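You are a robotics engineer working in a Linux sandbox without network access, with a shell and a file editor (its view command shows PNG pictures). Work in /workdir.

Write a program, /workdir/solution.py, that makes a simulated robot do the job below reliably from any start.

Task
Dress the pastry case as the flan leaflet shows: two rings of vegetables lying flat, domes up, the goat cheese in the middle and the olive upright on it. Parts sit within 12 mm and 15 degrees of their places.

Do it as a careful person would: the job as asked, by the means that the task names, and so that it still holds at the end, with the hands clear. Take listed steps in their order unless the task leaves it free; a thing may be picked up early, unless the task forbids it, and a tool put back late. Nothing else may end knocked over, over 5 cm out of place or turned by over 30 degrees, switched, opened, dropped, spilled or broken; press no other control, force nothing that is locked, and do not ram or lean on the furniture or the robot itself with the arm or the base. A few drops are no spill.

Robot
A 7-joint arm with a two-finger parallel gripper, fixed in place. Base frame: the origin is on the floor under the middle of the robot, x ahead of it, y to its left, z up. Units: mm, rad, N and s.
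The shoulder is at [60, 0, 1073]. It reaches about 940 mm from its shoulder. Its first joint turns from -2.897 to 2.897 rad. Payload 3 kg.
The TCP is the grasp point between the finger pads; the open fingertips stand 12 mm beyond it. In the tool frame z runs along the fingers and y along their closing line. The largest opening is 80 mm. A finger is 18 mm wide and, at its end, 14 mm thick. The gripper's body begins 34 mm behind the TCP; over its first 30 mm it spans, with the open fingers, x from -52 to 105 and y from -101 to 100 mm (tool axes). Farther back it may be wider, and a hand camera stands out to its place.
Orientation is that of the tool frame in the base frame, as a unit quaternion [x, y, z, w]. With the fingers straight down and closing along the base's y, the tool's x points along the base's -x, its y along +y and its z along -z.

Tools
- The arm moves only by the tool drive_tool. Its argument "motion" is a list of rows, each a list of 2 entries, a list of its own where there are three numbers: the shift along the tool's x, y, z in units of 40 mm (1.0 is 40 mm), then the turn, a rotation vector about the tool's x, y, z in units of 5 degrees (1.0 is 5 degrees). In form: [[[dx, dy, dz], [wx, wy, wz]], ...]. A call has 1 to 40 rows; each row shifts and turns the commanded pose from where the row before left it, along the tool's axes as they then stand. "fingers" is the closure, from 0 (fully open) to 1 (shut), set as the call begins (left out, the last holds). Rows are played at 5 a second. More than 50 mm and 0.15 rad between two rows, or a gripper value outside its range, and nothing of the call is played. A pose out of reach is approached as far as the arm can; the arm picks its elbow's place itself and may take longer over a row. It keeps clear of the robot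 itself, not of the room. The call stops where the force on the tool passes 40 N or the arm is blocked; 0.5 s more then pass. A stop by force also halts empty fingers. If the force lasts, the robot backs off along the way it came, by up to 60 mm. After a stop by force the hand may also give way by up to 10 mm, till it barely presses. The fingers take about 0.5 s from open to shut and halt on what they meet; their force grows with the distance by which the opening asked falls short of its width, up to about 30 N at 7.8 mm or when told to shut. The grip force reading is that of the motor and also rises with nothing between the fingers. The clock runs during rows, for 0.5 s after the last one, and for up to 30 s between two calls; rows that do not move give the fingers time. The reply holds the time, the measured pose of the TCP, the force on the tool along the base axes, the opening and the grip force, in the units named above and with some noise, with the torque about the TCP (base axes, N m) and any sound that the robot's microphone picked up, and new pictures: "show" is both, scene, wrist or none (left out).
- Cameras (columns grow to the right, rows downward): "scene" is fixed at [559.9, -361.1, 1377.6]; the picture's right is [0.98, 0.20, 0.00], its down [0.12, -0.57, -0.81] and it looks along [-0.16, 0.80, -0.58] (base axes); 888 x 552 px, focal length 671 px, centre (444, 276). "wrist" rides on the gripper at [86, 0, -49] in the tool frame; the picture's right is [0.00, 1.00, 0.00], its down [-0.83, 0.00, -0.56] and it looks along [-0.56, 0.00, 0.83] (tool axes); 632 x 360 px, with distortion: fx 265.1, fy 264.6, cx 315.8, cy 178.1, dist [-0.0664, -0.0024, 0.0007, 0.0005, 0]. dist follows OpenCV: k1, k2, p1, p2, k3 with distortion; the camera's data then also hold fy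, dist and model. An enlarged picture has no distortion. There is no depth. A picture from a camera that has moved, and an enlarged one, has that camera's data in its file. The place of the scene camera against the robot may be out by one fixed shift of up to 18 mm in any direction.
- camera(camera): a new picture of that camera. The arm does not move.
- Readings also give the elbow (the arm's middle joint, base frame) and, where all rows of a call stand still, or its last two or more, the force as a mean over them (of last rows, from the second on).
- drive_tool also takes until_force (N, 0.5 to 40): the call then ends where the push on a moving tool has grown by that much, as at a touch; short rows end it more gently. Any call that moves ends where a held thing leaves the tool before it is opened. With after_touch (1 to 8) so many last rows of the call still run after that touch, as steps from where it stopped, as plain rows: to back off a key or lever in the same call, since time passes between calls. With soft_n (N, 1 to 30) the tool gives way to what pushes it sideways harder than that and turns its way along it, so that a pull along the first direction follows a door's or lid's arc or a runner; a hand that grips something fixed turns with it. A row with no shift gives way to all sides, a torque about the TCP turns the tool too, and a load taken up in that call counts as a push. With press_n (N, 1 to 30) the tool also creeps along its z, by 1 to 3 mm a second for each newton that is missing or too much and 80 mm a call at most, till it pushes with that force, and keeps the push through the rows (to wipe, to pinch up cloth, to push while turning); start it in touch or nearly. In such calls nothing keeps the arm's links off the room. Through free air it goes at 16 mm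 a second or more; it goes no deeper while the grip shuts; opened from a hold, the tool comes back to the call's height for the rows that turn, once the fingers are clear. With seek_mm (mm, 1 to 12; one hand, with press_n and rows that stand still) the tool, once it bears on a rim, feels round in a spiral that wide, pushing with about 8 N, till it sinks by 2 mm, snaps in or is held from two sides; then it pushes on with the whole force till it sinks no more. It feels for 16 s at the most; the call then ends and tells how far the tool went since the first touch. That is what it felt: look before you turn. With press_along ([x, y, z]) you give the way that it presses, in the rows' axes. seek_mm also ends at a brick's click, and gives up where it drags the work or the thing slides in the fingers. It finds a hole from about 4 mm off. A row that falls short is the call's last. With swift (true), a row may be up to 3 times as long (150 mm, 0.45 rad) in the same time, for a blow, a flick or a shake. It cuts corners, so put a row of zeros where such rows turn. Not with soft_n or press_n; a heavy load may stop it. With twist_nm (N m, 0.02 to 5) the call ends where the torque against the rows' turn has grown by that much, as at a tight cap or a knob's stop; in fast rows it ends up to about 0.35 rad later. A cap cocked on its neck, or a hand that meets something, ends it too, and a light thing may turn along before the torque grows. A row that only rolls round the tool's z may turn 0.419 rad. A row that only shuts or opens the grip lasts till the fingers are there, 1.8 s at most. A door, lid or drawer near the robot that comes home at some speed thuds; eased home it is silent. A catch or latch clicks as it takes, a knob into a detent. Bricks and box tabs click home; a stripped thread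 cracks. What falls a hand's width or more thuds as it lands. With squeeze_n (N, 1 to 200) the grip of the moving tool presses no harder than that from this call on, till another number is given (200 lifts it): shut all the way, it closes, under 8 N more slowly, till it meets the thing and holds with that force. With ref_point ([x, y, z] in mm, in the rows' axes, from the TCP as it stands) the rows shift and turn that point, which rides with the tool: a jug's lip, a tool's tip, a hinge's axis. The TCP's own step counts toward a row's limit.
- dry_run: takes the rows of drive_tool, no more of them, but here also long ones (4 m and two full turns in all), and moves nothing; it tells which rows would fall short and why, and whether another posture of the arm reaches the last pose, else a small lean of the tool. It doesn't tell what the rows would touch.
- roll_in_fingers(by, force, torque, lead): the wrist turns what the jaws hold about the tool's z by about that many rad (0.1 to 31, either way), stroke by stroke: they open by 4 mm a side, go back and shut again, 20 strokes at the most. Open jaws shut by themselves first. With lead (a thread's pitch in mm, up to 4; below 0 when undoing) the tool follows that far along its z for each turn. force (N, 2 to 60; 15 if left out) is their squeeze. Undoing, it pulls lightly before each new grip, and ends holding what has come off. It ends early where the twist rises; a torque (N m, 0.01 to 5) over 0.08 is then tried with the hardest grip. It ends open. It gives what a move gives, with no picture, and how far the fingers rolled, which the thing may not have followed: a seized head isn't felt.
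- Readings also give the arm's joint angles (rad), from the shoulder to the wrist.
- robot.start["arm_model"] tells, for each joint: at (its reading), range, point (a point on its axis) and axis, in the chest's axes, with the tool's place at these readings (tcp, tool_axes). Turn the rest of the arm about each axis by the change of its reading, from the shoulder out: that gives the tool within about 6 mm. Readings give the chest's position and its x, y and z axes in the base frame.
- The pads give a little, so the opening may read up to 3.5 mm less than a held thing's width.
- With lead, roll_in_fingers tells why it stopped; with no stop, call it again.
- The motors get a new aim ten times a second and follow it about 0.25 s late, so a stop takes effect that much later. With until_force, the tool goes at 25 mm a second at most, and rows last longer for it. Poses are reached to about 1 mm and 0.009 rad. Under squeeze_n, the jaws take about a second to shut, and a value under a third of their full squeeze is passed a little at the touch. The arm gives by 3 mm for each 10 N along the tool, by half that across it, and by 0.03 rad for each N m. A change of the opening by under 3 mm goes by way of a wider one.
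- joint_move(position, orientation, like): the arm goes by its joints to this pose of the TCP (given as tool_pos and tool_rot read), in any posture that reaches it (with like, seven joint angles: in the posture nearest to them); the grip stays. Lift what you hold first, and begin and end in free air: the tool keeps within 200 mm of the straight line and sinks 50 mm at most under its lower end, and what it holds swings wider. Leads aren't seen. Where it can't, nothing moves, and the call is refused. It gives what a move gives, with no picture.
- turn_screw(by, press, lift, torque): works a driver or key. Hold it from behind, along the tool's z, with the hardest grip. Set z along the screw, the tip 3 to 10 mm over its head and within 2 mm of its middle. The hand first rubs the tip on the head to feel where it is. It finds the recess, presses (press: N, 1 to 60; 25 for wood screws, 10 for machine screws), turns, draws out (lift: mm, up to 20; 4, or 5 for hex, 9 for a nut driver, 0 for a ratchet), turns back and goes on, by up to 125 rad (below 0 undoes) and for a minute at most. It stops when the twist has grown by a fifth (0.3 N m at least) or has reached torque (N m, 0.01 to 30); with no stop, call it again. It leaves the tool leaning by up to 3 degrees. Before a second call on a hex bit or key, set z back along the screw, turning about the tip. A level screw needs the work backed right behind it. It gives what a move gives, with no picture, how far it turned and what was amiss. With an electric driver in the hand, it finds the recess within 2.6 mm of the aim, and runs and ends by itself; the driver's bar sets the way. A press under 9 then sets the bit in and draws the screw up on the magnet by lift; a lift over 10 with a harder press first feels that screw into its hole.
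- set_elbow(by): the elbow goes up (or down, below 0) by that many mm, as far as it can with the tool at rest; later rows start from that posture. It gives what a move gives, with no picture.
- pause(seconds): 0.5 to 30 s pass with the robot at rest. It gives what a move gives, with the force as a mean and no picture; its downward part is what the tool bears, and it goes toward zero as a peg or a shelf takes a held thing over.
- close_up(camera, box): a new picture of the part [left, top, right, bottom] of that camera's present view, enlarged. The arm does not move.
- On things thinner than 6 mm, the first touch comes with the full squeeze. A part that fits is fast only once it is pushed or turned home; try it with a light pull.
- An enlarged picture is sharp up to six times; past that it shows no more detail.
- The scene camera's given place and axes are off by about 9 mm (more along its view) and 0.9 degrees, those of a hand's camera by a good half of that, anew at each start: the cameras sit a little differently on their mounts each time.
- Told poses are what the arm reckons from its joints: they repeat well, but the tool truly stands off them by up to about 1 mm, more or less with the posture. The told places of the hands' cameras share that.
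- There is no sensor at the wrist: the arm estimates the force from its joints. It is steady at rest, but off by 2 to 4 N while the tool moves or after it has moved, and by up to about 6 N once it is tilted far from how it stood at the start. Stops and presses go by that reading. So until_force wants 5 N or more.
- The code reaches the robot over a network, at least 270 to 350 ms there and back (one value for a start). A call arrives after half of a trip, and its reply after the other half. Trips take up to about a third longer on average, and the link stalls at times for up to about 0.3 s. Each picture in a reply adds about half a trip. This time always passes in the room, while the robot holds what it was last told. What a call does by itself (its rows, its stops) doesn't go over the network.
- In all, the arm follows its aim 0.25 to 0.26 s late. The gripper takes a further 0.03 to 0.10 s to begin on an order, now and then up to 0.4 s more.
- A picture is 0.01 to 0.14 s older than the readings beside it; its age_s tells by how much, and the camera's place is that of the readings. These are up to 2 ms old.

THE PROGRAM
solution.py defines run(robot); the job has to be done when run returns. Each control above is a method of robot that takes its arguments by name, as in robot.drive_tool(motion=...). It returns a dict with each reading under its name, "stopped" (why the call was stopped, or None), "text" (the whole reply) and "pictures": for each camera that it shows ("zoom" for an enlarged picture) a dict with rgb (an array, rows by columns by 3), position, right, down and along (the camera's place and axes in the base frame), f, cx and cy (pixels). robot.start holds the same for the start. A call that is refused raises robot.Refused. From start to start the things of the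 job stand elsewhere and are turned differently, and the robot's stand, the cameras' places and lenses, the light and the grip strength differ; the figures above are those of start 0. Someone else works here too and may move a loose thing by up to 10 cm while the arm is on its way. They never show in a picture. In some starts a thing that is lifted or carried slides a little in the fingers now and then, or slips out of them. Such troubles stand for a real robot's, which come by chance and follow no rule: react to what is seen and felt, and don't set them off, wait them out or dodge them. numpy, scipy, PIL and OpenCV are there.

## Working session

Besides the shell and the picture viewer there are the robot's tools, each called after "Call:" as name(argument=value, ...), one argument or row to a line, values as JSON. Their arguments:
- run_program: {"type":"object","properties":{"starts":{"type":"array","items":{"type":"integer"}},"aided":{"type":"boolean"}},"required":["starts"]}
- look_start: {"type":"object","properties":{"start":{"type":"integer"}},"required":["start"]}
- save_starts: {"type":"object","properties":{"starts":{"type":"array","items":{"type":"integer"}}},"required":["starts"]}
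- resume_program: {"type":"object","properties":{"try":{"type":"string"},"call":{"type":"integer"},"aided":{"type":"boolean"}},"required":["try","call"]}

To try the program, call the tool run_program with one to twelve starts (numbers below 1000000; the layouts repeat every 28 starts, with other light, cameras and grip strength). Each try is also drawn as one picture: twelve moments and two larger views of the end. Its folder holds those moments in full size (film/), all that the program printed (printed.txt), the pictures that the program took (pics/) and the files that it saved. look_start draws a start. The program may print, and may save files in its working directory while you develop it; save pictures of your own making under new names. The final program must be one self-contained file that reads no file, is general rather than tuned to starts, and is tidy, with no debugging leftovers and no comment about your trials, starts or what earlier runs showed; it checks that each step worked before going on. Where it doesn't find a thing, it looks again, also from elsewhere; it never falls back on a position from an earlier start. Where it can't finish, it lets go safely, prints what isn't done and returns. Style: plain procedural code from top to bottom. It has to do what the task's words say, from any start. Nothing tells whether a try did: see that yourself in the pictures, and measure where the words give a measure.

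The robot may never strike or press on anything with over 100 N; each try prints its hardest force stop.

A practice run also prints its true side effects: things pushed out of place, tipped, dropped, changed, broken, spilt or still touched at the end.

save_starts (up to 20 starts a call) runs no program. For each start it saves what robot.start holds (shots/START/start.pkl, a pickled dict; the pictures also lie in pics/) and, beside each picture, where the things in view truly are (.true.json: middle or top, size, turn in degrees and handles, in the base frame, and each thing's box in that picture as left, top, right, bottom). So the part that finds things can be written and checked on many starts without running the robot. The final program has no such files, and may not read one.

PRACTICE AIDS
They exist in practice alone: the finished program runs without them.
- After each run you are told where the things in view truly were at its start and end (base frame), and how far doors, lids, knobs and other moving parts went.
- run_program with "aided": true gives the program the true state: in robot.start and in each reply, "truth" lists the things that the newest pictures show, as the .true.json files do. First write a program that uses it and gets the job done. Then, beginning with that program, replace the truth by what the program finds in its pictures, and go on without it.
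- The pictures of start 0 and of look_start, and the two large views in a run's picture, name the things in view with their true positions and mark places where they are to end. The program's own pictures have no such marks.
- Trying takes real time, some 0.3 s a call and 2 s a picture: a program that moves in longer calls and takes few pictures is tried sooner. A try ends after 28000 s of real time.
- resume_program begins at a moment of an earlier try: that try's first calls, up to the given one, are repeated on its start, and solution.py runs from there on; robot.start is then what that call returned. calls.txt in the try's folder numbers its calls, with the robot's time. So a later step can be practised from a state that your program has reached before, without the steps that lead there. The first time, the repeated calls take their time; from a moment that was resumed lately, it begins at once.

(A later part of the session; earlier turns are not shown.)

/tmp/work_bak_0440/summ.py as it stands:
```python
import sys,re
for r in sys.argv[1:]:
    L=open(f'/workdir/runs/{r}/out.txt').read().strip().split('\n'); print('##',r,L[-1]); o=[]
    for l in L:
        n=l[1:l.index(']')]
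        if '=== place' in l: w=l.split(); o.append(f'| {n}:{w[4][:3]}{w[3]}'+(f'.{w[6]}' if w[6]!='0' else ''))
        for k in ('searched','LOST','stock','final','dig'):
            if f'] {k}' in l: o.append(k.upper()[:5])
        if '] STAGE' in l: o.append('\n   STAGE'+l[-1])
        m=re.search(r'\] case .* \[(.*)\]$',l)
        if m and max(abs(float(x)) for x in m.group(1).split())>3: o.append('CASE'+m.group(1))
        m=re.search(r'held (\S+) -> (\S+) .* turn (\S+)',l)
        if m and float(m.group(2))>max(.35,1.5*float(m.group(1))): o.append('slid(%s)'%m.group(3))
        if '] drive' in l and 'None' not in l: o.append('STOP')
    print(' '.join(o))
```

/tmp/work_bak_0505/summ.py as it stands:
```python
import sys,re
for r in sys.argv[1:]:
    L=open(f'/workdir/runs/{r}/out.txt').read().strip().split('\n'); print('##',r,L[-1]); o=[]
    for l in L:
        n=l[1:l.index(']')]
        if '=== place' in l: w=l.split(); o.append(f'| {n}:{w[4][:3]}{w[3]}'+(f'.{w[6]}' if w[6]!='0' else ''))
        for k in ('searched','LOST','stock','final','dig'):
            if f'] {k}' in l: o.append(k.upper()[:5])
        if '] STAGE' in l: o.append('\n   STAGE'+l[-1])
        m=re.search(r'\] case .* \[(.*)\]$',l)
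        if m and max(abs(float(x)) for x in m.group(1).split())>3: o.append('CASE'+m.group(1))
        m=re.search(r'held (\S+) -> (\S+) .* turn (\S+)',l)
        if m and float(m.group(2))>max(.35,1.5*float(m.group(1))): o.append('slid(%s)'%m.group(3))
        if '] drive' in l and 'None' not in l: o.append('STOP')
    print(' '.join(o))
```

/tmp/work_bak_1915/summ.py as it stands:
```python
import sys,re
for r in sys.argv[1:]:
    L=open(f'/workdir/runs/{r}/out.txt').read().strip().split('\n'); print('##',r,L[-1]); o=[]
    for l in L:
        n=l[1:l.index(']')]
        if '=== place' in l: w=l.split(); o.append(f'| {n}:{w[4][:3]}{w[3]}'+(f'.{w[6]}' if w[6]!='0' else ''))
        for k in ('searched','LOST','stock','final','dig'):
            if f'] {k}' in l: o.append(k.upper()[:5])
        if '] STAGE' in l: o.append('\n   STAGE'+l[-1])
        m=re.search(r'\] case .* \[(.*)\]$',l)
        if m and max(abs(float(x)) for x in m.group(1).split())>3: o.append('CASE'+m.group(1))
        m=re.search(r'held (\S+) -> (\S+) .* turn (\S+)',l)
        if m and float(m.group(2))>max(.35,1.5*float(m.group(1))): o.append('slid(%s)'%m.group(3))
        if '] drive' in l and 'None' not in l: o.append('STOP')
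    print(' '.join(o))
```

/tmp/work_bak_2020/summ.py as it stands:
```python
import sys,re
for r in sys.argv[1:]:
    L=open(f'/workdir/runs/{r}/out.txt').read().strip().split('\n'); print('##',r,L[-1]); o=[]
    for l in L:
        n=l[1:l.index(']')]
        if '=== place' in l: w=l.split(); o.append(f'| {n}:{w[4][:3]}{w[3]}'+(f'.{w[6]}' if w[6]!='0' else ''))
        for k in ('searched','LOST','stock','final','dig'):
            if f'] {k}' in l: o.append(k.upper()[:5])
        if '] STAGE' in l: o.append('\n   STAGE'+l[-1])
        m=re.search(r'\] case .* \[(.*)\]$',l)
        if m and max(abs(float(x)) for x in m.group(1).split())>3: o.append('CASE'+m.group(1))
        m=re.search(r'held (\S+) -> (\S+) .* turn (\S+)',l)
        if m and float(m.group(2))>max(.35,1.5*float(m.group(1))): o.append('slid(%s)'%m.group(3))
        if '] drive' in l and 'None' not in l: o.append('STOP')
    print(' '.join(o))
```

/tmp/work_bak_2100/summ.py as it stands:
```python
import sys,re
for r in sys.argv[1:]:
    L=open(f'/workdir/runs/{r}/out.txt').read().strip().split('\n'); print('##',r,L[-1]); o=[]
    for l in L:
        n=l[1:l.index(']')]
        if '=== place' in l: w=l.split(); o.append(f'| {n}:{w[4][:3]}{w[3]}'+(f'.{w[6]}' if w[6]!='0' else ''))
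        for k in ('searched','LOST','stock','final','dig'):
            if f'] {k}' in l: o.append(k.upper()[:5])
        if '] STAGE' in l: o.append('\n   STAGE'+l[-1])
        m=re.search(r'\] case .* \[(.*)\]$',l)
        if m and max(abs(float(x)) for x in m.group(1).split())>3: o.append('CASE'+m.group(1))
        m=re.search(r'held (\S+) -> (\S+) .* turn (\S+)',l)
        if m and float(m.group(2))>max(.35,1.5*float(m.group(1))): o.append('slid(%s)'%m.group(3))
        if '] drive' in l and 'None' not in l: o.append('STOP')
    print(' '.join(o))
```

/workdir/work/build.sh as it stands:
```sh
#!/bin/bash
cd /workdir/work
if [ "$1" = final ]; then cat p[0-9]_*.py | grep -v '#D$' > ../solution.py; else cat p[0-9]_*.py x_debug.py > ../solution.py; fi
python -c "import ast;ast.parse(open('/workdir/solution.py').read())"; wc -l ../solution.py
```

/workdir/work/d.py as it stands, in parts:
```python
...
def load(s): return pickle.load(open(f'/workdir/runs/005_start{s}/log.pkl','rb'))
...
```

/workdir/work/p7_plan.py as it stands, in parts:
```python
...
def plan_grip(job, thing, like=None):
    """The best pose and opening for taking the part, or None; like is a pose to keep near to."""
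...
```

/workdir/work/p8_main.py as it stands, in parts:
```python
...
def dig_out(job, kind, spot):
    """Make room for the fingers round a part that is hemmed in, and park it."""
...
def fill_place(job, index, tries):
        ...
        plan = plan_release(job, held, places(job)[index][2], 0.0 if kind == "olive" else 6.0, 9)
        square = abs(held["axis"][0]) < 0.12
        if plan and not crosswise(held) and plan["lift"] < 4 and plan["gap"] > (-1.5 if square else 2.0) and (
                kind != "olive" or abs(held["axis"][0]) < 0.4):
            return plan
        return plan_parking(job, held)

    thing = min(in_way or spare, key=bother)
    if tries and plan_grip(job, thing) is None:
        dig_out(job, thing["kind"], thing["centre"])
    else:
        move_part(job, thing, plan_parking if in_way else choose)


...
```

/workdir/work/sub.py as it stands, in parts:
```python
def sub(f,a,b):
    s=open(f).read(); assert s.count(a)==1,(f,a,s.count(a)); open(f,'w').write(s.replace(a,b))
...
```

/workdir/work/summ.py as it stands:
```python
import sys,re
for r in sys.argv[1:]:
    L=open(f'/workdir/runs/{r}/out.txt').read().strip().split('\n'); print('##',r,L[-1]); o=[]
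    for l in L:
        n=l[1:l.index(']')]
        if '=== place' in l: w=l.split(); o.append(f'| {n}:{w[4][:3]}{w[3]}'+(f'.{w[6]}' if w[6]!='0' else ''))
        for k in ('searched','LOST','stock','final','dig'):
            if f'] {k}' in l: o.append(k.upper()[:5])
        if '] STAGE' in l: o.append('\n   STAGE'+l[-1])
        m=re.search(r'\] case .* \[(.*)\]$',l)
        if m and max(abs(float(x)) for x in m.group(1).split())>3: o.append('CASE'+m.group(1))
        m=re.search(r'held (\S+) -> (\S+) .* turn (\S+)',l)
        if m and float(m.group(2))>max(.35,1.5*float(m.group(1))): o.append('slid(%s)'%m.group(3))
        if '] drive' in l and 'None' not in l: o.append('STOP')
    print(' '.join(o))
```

```bash
cd /workdir; ls runs/027_start17/film; ls runs/027_start17/pics | grep png | tr '\n' ' '; echo; cat runs/027_start17/pics/368_wrist.json; ls shots | head -50; cat shots/17/pics/*scene*.true.json 2>/dev/null | head -c 5000
```

```text
00_0s.png
01_24s.png
02_66s.png
03_122s.png
04_158s.png
05_197s.png
06_273s.png
07_342s.png
08_423s.png
09_522s.png
10_726s.png
11_846s.png
000_scene.png 000_wrist.png 003_wrist.png 006_wrist.png 008_wrist.png 011_wrist.png 014_wrist.png 016_wrist.png 019_wrist.png 022_wrist.png 024_wrist.png 027_wrist.png 030_wrist.png 032_wrist.png 035_wrist.png 037_wrist.png 040_wrist.png 042_wrist.png 045_wrist.png 047_wrist.png 050_wrist.png 053_wrist.png 055_wrist.png 058_wrist.png 065_wrist.png 068_wrist.png 075_wrist.png 077_wrist.png 080_wrist.png 087_wrist.png 089_wrist.png 097_wrist.png 099_wrist.png 102_wrist.png 109_wrist.png 111_wrist.png 118_wrist.png 121_wrist.png 123_wrist.png 130_wrist.png 132_wrist.png 139_wrist.png 141_wrist.png 144_wrist.png 151_wrist.png 153_wrist.png 160_wrist.png 162_wrist.png 164_wrist.png 171_wrist.png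 173_wrist.png 180_wrist.png 182_wrist.png 184_wrist.png 191_wrist.png 193_wrist.png 200_wrist.png 202_wrist.png 204_wrist.png 211_wrist.png 213_wrist.png 215_wrist.png 222_wrist.png 224_wrist.png 226_wrist.png 233_wrist.png 235_wrist.png 237_wrist.png 244_wrist.png 246_wrist.png 248_wrist.png 255_wrist.png 257_wrist.png 264_wrist.png 266_wrist.png 268_wrist.png 275_wrist.png 277_wrist.png 283_wrist.png 285_wrist.png 287_wrist.png 294_wrist.png 296_wrist.png 302_wrist.png 305_wrist.png 307_wrist.png 309_wrist.png 311_wrist.png 313_wrist.png 319_wrist.png 322_wrist.png 328_wrist.png 330_wrist.png 332_wrist.png 334_wrist.png 346_wrist.png 348_wrist.png 350_wrist.png 352_wrist.png 354_wrist.png 358_wrist.png 360_wrist.png 362_wrist.png 364_wrist.png 366_wrist.png 368_wrist.png 370_wrist.png 372_wrist.png 374_wrist.png 376_wrist.png 379_wrist.png 382_wrist.png 384_wrist.png 386_wrist.png 388_wrist.png 390_wrist.png 392_wrist.png 394_wrist.png 397_wrist.png 399_wrist.png 401_wrist.png 404_wrist.png 406_wrist.png 408_wrist.png 410_wrist.png 413_wrist.png 415_wrist.png 417_wrist.png 419_wrist.png 421_wrist.png 423_wrist.png 425_wrist.png 427_wrist.png 429_wrist.png 431_wrist.png 
{"position": [667.4, 297.3, 1022.7], "right": [-0.9593, 0.2822, 0.0], "down": [0.2477, 0.842, 0.4792], "along": [0.1353, 0.4597, -0.8778], "f": 265.1, "cx": 315.8, "cy": 178.1, "fy": 264.6, "dist": [-0.0664, -0.0024, 0.0007, 0.0005, 0], "model": "radial", "age_s": 0.047}0
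1
10
11
12
13
196
197
198
199
2
200
201
202
203
204
205
206
207
208
209
224
225
226
227
228
229
230
231
232
233
234
235
236
237
252
253
254
255
256
257
258
259
260
261
262
263
28
280
281
```

```bash
cd /workdir; python - <<'E'
from PIL import Image, ImageDraw
import json
ids=[305,307,309,311,313,319,322,328,330,332,334,346,348,350,352,354,358,360]
W,H=632,360
im=Image.new('RGB',(W*3,H*6))
for k,i in enumerate(ids):
    p=f'runs/027_start17/pics/{i:03d}_wrist'
    a=Image.open(p+'.png').convert('RGB'); d=ImageDraw.Draw(a)
    j=json.load(open(p+'.json'))
    d.text((5,5),f"{i} {j['position']}",fill=(255,255,0))
    im.paste(a,((k%3)*W,(k//3)*H))
im.save('/tmp/m17.png')
E
```

```text
(no output)
```

View /tmp/m17.png

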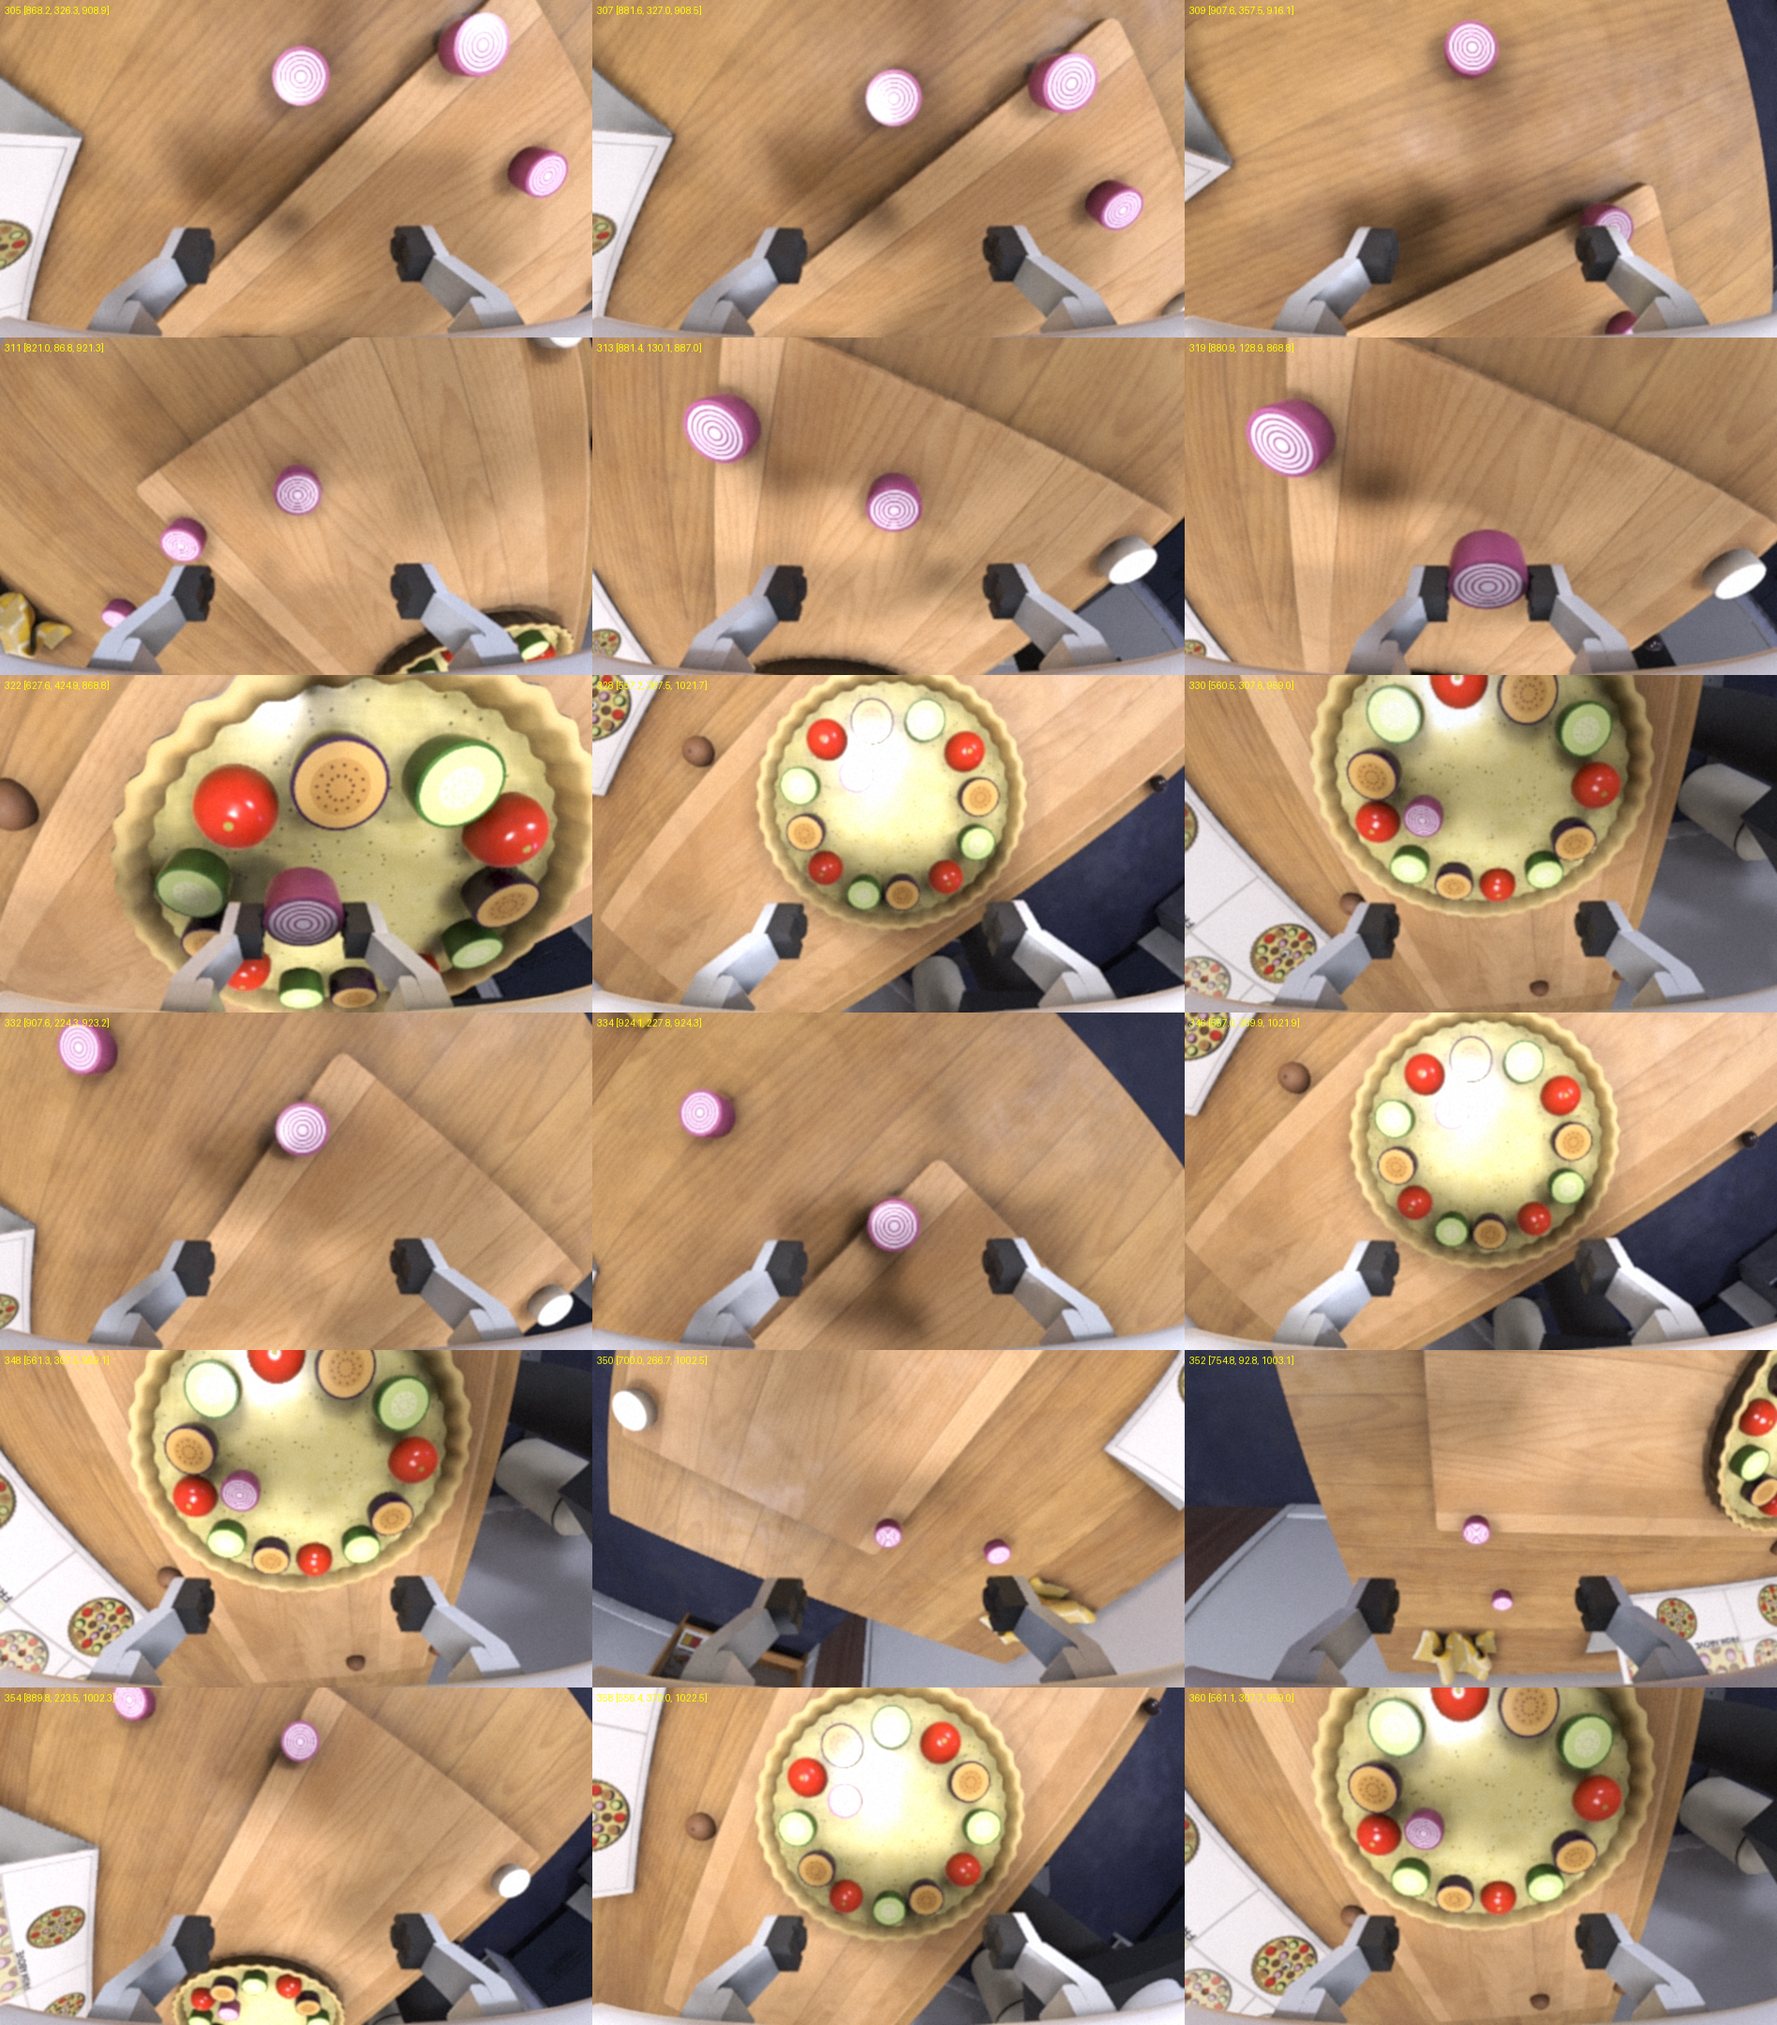

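Call:
save_starts(
  starts=[17],
)

```text
shots/17: start.pkl, pics/000_scene.true.json, pics/000_wrist.true.json
```

```bash
cd /workdir; python - <<'E'
from PIL import Image, ImageDraw
import glob, json, pickle
ims=[]
for s in range(14,26):
    fs=sorted(glob.glob(f'runs/027_start{s}/pics/*_wrist.png'))
    ims.append((s,fs))
W,H=632,360
im=Image.new('RGB',(W*3,H*4))
for k,(s,fs) in enumerate(ims):
    a=Image.open(fs[-2]).convert('RGB'); d=ImageDraw.Draw(a)
    d.text((5,5),f"start {s}",fill=(255,255,0))
    im.paste(a,((k%3)*W,(k//3)*H))
im.save('/tmp/end27.png')
st=pickle.load(open('shots/17/start.pkl','rb'))
print({k:v for k,v in st.items() if k not in('pictures','text','arm_model')})
for t in json.load(open('shots/17/pics/000_scene.true.json')): print(t if not isinstance(t,dict) else {k:v for k,v in t.items() if k!='box'})
E
for s in $(seq 14 25); do echo $s $(wc -l < runs/027_start$s/calls.txt) $(tail -1 runs/027_start$s/calls.txt) $(cat runs/027_start$s/printed.txt); done; grep -n "SHOULDER =\|UPPER_ARM\b.*=\|^RADIUS\|^HEIGHT\|^TOUCH\|^SQUEEZE\|^TRIES" work/p*.py
```

```text
{'stopped': None, 'clock': 0.0, 'tool_pos': [409.2, 40.0, 1018.8], 'tool_rot': [0.0, 1.0, 0.0, 0.0], 'force': [0.0, 0.0, 0.0], 'ft_torque': [0.0, 0.0, 0.0], 'width': 80.0, 'grip_force': 0.1, 'joint angles': [0.106, -0.552, 0.009, 2.752, 0.005, 0.941, 0.11], 'elbow': [-35.1, -9.1, 1385.0], 'chest position': [-0.0, 0.1, 1073.1], 'chest axes': [[1.0, 0.0, 0.0], [0.0, 1.0, 0.0], [0.0, 0.0, 1.0]]}
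time_s
things
14 455 455 985.7 s drive_tool The flan is dressed.
15 418 418 890.7 s drive_tool The flan is dressed.
16 430 430 923.4 s drive_tool The flan is dressed.
17 384 384 845.4 s drive_tool Not done: no part sits properly at the place of: onion, onion, mushroom, mushroom, mushroom, cheese, olive
18 436 436 925.1 s drive_tool The flan is dressed.
19 473 473 1013.7 s drive_tool The flan is dressed.
20 448 448 919.4 s drive_tool The flan is dressed.
21 430 430 901.3 s drive_tool The flan is dressed.
22 514 514 1107.6 s drive_tool The flan is dressed.
23 428 428 901.0 s drive_tool The flan is dressed.
24 461 461 1006.5 s drive_tool The flan is dressed.
25 460 460 985.9 s drive_tool The flan is dressed.
work/p1_head.py:39:RADIUS = {kind: p[:, 0].max() for kind, p in PROFILE.items()}
work/p1_head.py:40:HEIGHT = {kind: p[:, 1].max() for kind, p in PROFILE.items()}
work/p1_head.py:62:SHOULDER = np.array([60.0, 0.0, 1073.0])
work/p1_head.py:63:UPPER_ARM, FOREARM = 326.6, 392.8
work/p1_head.py:68:SQUEEZE = 4.0
work/p1_head.py:69:TOUCH = 7.0
work/p1_head.py:70:TRIES_PER_PLACE = 12
work/p1_head.py:71:TRIES_IN_ALL = 46
```

View /tmp/end27.png

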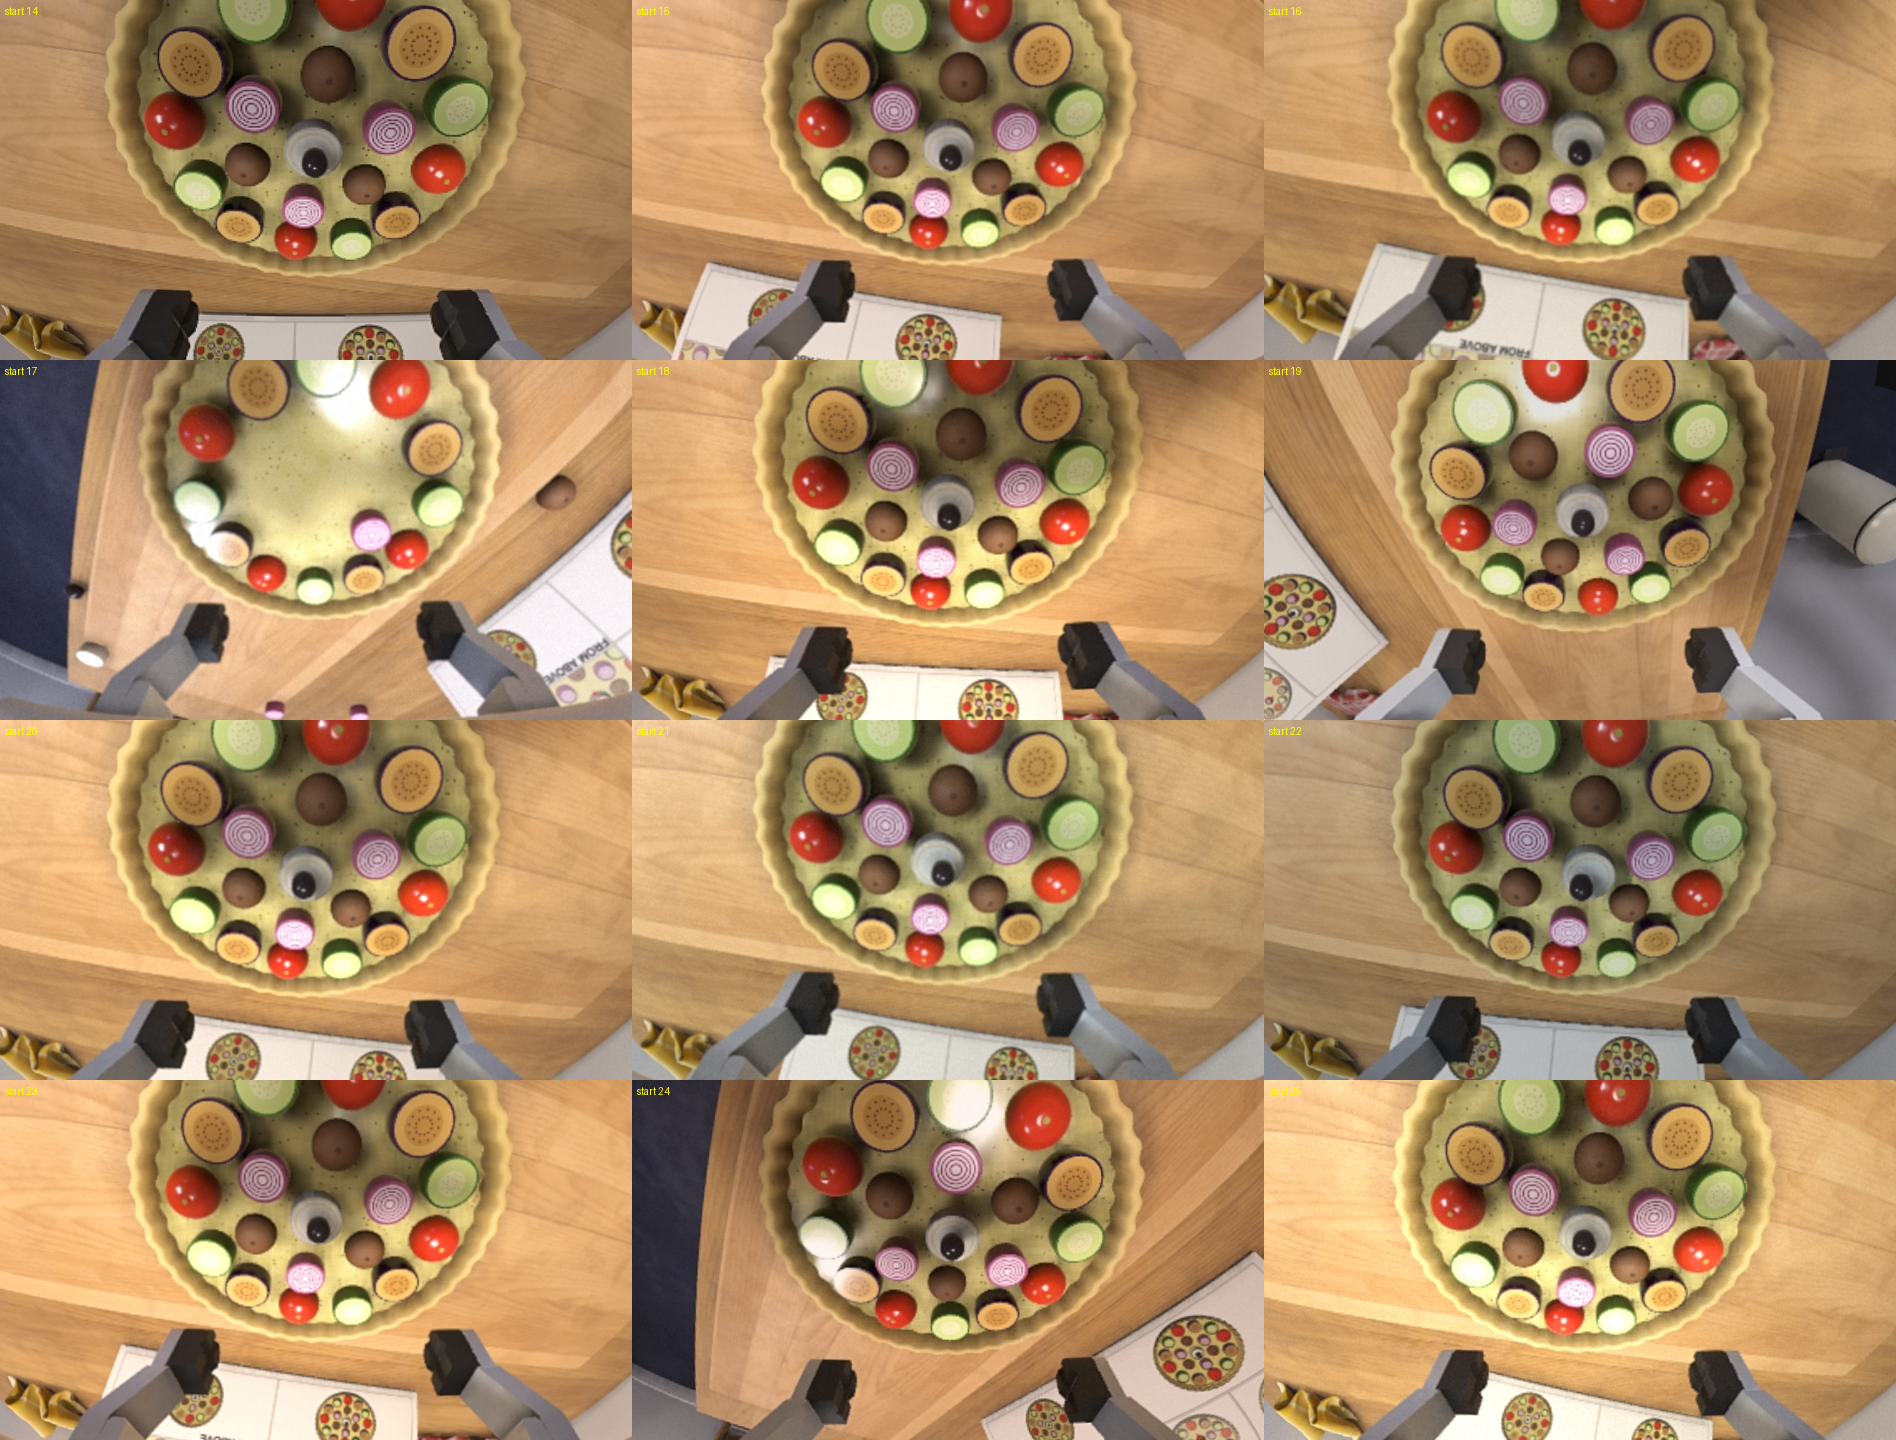

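```bash
cd /workdir/work; python - <<'E'
from sub import sub
sub('p8_main.py','''    if tries and plan_grip(job, thing) is None:
        dig_out(''','''    if tries and plan_grip(job, thing) is None:
        job["failed"].append((thing["centre"], np.eye(3), 0.0))
        dig_out(''')
E
./build.sh; cat sub.py; cat lg.sh; sed -n 1,80p p1_head.py
```

```text
1598 ../solution.py
def sub(f,a,b):
    s=open(f).read(); assert s.count(a)==1,(f,a,s.count(a)); open(f,'w').write(s.replace(a,b))
def between(f,a,b,new):
    s=open(f).read(); i=s.index(a); j=s.index(b,i) if b else len(s); open(f,'w').write(s[:i]+new+s[j:])
#!/bin/bash
# lg.sh run from to
awk -v a=$2 -v b=$3 '{n=substr($1,2)+0} n>=a&&n<=b' /workdir/runs/$1/out.txt | awk '!(/release/ && p~/release/){print} {p=$0}' | sed 's/ strain 0.0//; s/: the force on the tool changed.*/ FORCE/; s/ over [0-9.]* gap 6.0 open 6.0//' | cut -c1-${4:-150}
"""Dress the pastry case as the flan leaflet shows. Lengths are in mm, angles in rad."""
import cv2
import numpy as np
from scipy import ndimage, optimize
from scipy.spatial.transform import Rotation

UP = np.array([0.0, 0.0, 1.0])

# ---------------------------------------------------------------- the things

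# The leaflet's steps: kind, ring radius, angles in degrees (90 is the far side).
RECIPE = [("tomato", 96.0, (0, 90, 180, 270)),
          ("courgette", 96.0, (30, 120, 210, 300)),
          ("aubergine", 96.0, (60, 150, 240, 330)),
          ("onion", 49.5, (90, 210, 330)),
          ("mushroom", 49.5, (30, 150, 270)),
          ("cheese", 0.0, (0,)),
          ("olive", 0.0, (0,))]
COUNT = {kind: len(angles) for kind, _, angles in RECIPE}
# The inner ring is laid a little wide, so that the fingers can bring the cheese in.
FINGER_ROOM = {"onion": 2.5, "mushroom": 2.5}
DOMES = ("tomato", "mushroom")


def disc(radius, height):
    return np.array([(radius - 0.9, 0), (radius, 0.9), (radius, height - 0.9), (radius - 0.9, height)])


def dome(radius, height, skirt):
    t = np.linspace(0, 1.5, 9)
    return np.vstack([(radius, 0), np.c_[radius * np.cos(t), skirt + (height - skirt) * np.sin(t)]])


# Every part is a solid of revolution: (radius, height) pairs from its underside up. The case is its rim.
PROFILE = {"tomato": dome(20, 21, 4), "courgette": disc(19, 17), "aubergine": disc(20, 17),
           "onion": disc(17, 17), "mushroom": dome(17, 18, 3), "cheese": disc(20, 16),
           "olive": np.array([(5.0, 0), (8.5, 5), (8.5, 15), (5.0, 20)]),
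           "case": np.array([(134.0, 0.0)])}
RADIUS = {kind: p[:, 0].max() for kind, p in PROFILE.items()}
HEIGHT = {kind: p[:, 1].max() for kind, p in PROFILE.items()}
FACE_RADIUS = {"courgette": 17.3, "aubergine": 18.2, "onion": 16.0, "cheese": 19.7}
# Sheen makes a thing look smaller than it is, by this much all round.
SHEEN = {"tomato": 0.45, "courgette": 0.35, "aubergine": 0.45, "onion": 0.65, "cheese": 0.3, "olive": 0.7}
# The mix of brightness, redness and blueness in which a thing, or its cut face, stands out from what is round it.
CONTRAST = {"tomato": (0, 0.8, 0), "courgette": (-0.35, -1.3, -0.8), "aubergine": (-0.6, 0.8, 0.6),
            "onion": (-0.25, 1.0, 0.8), "mushroom": (-0.6, 1.4, 1.2), "cheese": (-0.3, -0.7, 2.0),
            "olive": (-0.4, 0, 0.2), "case": (0.3, -3.0, -1.6)}
FACE_CONTRAST = {"courgette": (0.8, -0.4, 0.4), "aubergine": (0.8, 0, 0), "onion": (0.6, 0, 0.6),
                 "cheese": (0.7, -0.5, 1.2)}
# The redness and blueness of the table's wood, by which each camera's colour cast is evened out.
WOOD = np.array([0.255, -0.38])
CASE_WALL = np.array([(118.0, -26.0), (137.0, -26.0), (137.0, 0.0), (127.5, 0.0)])
RIM_OVER_FILLING = 17.0
FILLING_OVER_BOARD = 9.0
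BOARD_SIZE = (857.0, 327.0)
BOARD_THICKNESS = 12.0
LEAFLET_WIDTH = 426.0
LEAFLET_LEAN = np.radians(30)

# ---------------------------------------------------------------- the robot

SHOULDER = np.array([60.0, 0.0, 1073.0])
UPPER_ARM, FOREARM = 326.6, 392.8
CAMERA_AT = np.array([86.0, 0.2, -49.2])
CAMERA_AXES = np.array([[0, 1, 0], [-0.8269, 0, -0.5623], [-0.5623, 0, 0.8269]])
FINGERTIP = 12.0
STILL = [[0, 0, 0], [0, 0, 0]]
SQUEEZE = 4.0
TOUCH = 7.0
TRIES_PER_PLACE = 12
TRIES_IN_ALL = 46


# ---------------------------------------------------------------- geometry

def unit(v):
    return v / (np.linalg.norm(v, axis=-1, keepdims=True) + 1e-12)


def turn(rotvec):
```

Call:
run_program(
  starts=[17,45],
)

```text
start 17: the program ran to its end; ended at 1459 s after 670 calls; force stops 0; side effects: none; picture: runs/029_start17/film.png
truly, at the start (base frame, mm): pastry case middle [509.0, 382.0, 775.0], turned -45.0 degrees; tomato half middle [291.0, 448.0, 772.0], turned 141.0 degrees; courgette round middle [224.0, 503.0, 770.0], turned 93.0 degrees; aubergine round middle [755.0, 79.0, 770.0], turned 32.0 degrees; tomato half middle [243.0, 402.0, 769.0], turned -50.0 degrees; courgette round middle [285.0, 562.0, 770.0], turned -82.0 degrees; aubergine round middle [711.0, 457.0, 758.0], turned 37.0 degrees; tomato half middle [388.0, 548.0, 772.0], turned 155.0 degrees; courgette round middle [335.0, 615.0, 770.0], turned -22.0 degrees; aubergine round middle [622.0, 548.0, 758.0], turned 91.0 degrees; tomato half middle [489.0, 622.0, 772.0], turned 37.0 degrees; courgette round middle [384.0, 656.0, 770.0], turned 136.0 degrees; aubergine round middle [670.0, 183.0, 770.0], turned -112.0 degrees; onion round middle [884.0, 226.0, 770.0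], turned 150.0 degrees; mushroom cap middle [131.0, 505.0, 765.0], turned -49.0 degrees; onion round middle [868.0, 325.0, 758.0], turned 43.0 degrees
truly, at the end (base frame, mm): pastry case middle [509.0, 382.0, 775.0], turned -45.0 degrees; tomato half middle [440.0, 450.0, 781.0], turned -166.0 degrees; courgette round middle [485.0, 292.0, 779.0], turned 171.0 degrees; aubergine round middle [532.0, 296.0, 779.0], turned 149.0 degrees; tomato half middle [441.0, 314.0, 781.0], turned -59.0 degrees; courgette round middle [415.0, 405.0, 779.0], turned 176.0 degrees; aubergine round middle [595.0, 407.0, 779.0], turned -105.0 degrees; tomato half middle [576.0, 315.0, 781.0], turned -145.0 degrees; courgette round middle [531.0, 475.0, 779.0], turned 56.0 degrees; aubergine round middle [483.0, 468.0, 779.0], turned 166.0 degrees; tomato half middle [576.0, 451.0, 781.0], turned -13.0 degrees; courgette round middle [601.0, 359.0, 779.0], turned 79.0 degrees; aubergine round middle [420.0, 360.0, 779.0], turned 168.0 degrees; onion round middle [456.0, 396.0, 779.0], turned -44.0 degrees; mushroom cap middle [472.0, 345.0, 780.0], turned -51.0 degrees; onion round middle [522.0, 337.0, 779.0], turned -34.0 degrees
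The flan is dressed.

start 45: the program ran to its end; ended at 1083 s after 482 calls; force stops 0; side effects: none; picture: runs/029_start45/film.png
truly, at the start (base frame, mm): pastry case middle [509.0, 382.0, 775.0], turned -45.0 degrees; tomato half middle [291.0, 448.0, 772.0], turned 141.0 degrees; courgette round middle [224.0, 503.0, 770.0], turned 93.0 degrees; aubergine round middle [755.0, 79.0, 770.0], turned 32.0 degrees; tomato half middle [243.0, 402.0, 769.0], turned -50.0 degrees; courgette round middle [285.0, 562.0, 770.0], turned -82.0 degrees; aubergine round middle [711.0, 457.0, 758.0], turned 37.0 degrees; tomato half middle [388.0, 548.0, 772.0], turned 155.0 degrees; courgette round middle [335.0, 615.0, 770.0], turned -22.0 degrees; aubergine round middle [622.0, 548.0, 758.0], turned 91.0 degrees; tomato half middle [489.0, 622.0, 772.0], turned 37.0 degrees; courgette round middle [384.0, 656.0, 770.0], turned 136.0 degrees; aubergine round middle [670.0, 183.0, 770.0], turned -112.0 degrees; onion round middle [884.0, 226.0, 770.0], turned 150.0 degrees; mushroom cap middle [131.0, 505.0, 765.0], turned -49.0 degrees; onion round middle [868.0, 325.0, 758.0], turned 43.0 degrees
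truly, at the end (base frame, mm): pastry case middle [509.0, 382.0, 775.0], turned -45.0 degrees; tomato half middle [442.0, 450.0, 781.0], turned -166.0 degrees; courgette round middle [485.0, 291.0, 779.0], turned 21.0 degrees; aubergine round middle [529.0, 294.0, 779.0], turned -56.0 degrees; tomato half middle [440.0, 315.0, 781.0], turned -49.0 degrees; courgette round middle [418.0, 405.0, 779.0], turned -4.0 degrees; aubergine round middle [484.0, 469.0, 779.0], turned 172.0 degrees; tomato half middle [577.0, 315.0, 781.0], turned -145.0 degrees; courgette round middle [532.0, 475.0, 779.0], turned 56.0 degrees; aubergine round middle [596.0, 407.0, 779.0], turned -52.0 degrees; tomato half middle [577.0, 450.0, 781.0], turned -13.0 degrees; courgette round middle [601.0, 360.0, 779.0], turned 94.0 degrees; aubergine round middle [423.0, 358.0, 779.0], turned -33.0 degrees; onion round middle [523.0, 334.0, 779.0], turned 85.0 degrees; mushroom cap middle [474.0, 345.0, 780.0], turned -51.0 degrees; onion round middle [547.0, 419.0, 779.0], turned 48.0 degrees
The flan is dressed.
```

```bash
cd /workdir/work; python summ.py 029 2>&1 | tail -30; grep -n "=== place" ../runs/029_start17/out.txt | cut -c1-100; grep -n "=== place" ../runs/029_start45/out.txt | cut -c1-100
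```

```text
Traceback (most recent call last):
  File "/workdir/work/summ.py", line 3, in <module>
    L=open(f'/workdir/runs/{r}/out.txt').read().strip().split('\n'); print('##',r,L[-1]); o=[]
      ~~~~^^^^^^^^^^^^^^^^^^^^^^^^^^^^^^
FileNotFoundError: [Errno 2] No such file or directory: '/workdir/runs/029/out.txt'
14:[41] === place 0 tomato try 0 clock 105.9
25:[59] === place 1 tomato try 0 clock 143.5
36:[77] === place 2 tomato try 0 clock 180.1
47:[95] === place 3 tomato try 0 clock 217.5
58:[113] === place 4 courgette try 0 clock 257.4
70:[131] === place 5 courgette try 0 clock 294.7
81:[149] === place 6 courgette try 0 clock 334.2
92:[167] === place 7 courgette try 0 clock 373.5
103:[185] === place 8 aubergine try 0 clock 411.9
114:[203] === place 9 aubergine try 0 clock 451.8
125:[221] === place 10 aubergine try 0 clock 488.9
136:[239] === place 11 aubergine try 0 clock 526.3
147:[259] === place 12 onion try 0 clock 567.9
152:[273] === place 12 onion try 1 clock 597.8
166:[295] === place 13 onion try 0 clock 645.1
177:[318] === place 13 onion try 1 clock 698.5
183:[332] === place 13 onion try 2 clock 727.5
196:[352] === place 14 onion try 0 clock 771.6
206:[377] === place 14 onion try 1 clock 829.9
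213:[393] === place 14 onion try 2 clock 867.5
220:[409] === place 14 onion try 3 clock 903.5
224:[432] === place 14 onion try 4 clock 944.0
232:[448] === place 14 onion try 5 clock 985.8
240:[464] === place 14 onion try 6 clock 1020.9
247:[480] === place 14 onion try 7 clock 1057.7
251:[503] === place 14 onion try 8 clock 1096.1
261:[517] === place 14 onion try 9 clock 1132.3
275:[541] === place 15 mushroom try 0 clock 1183.0
287:[561] === place 16 mushroom try 0 clock 1225.5
298:[581] === place 17 mushroom try 0 clock 1266.0
309:[599] === place 18 cheese try 0 clock 1305.0
320:[621] === place 19 olive try 0 clock 1349.9
340:[641] === place 19 olive try 1 clock 1393.4
16:[41] === place 0 tomato try 0 clock 104.2
27:[59] === place 1 tomato try 0 clock 141.7
38:[77] === place 2 tomato try 0 clock 180.1
49:[95] === place 3 tomato try 0 clock 220.3
61:[113] === place 4 courgette try 0 clock 258.9
72:[131] === place 5 courgette try 0 clock 296.4
83:[149] === place 6 courgette try 0 clock 333.0
94:[167] === place 7 courgette try 0 clock 371.1
105:[185] === place 8 aubergine try 0 clock 409.3
114:[206] === place 8 aubergine try 1 clock 458.7
126:[224] === place 9 aubergine try 0 clock 500.7
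137:[242] === place 10 aubergine try 0 clock 543.3
148:[260] === place 11 aubergine try 0 clock 581.3
160:[278] === place 12 onion try 0 clock 621.1
171:[299] === place 12 onion try 1 clock 675.2
183:[319] === place 13 onion try 0 clock 719.2
194:[337] === place 14 onion try 0 clock 757.8
205:[355] === place 15 mushroom try 0 clock 799.6
216:[373] === place 16 mushroom try 0 clock 840.6
228:[393] === place 17 mushroom try 0 clock 883.8
240:[411] === place 18 cheese try 0 clock 925.4
251:[433] === place 19 olive try 0 clock 973.0
272:[453] === place 19 olive try 1 clock 1017.9
```

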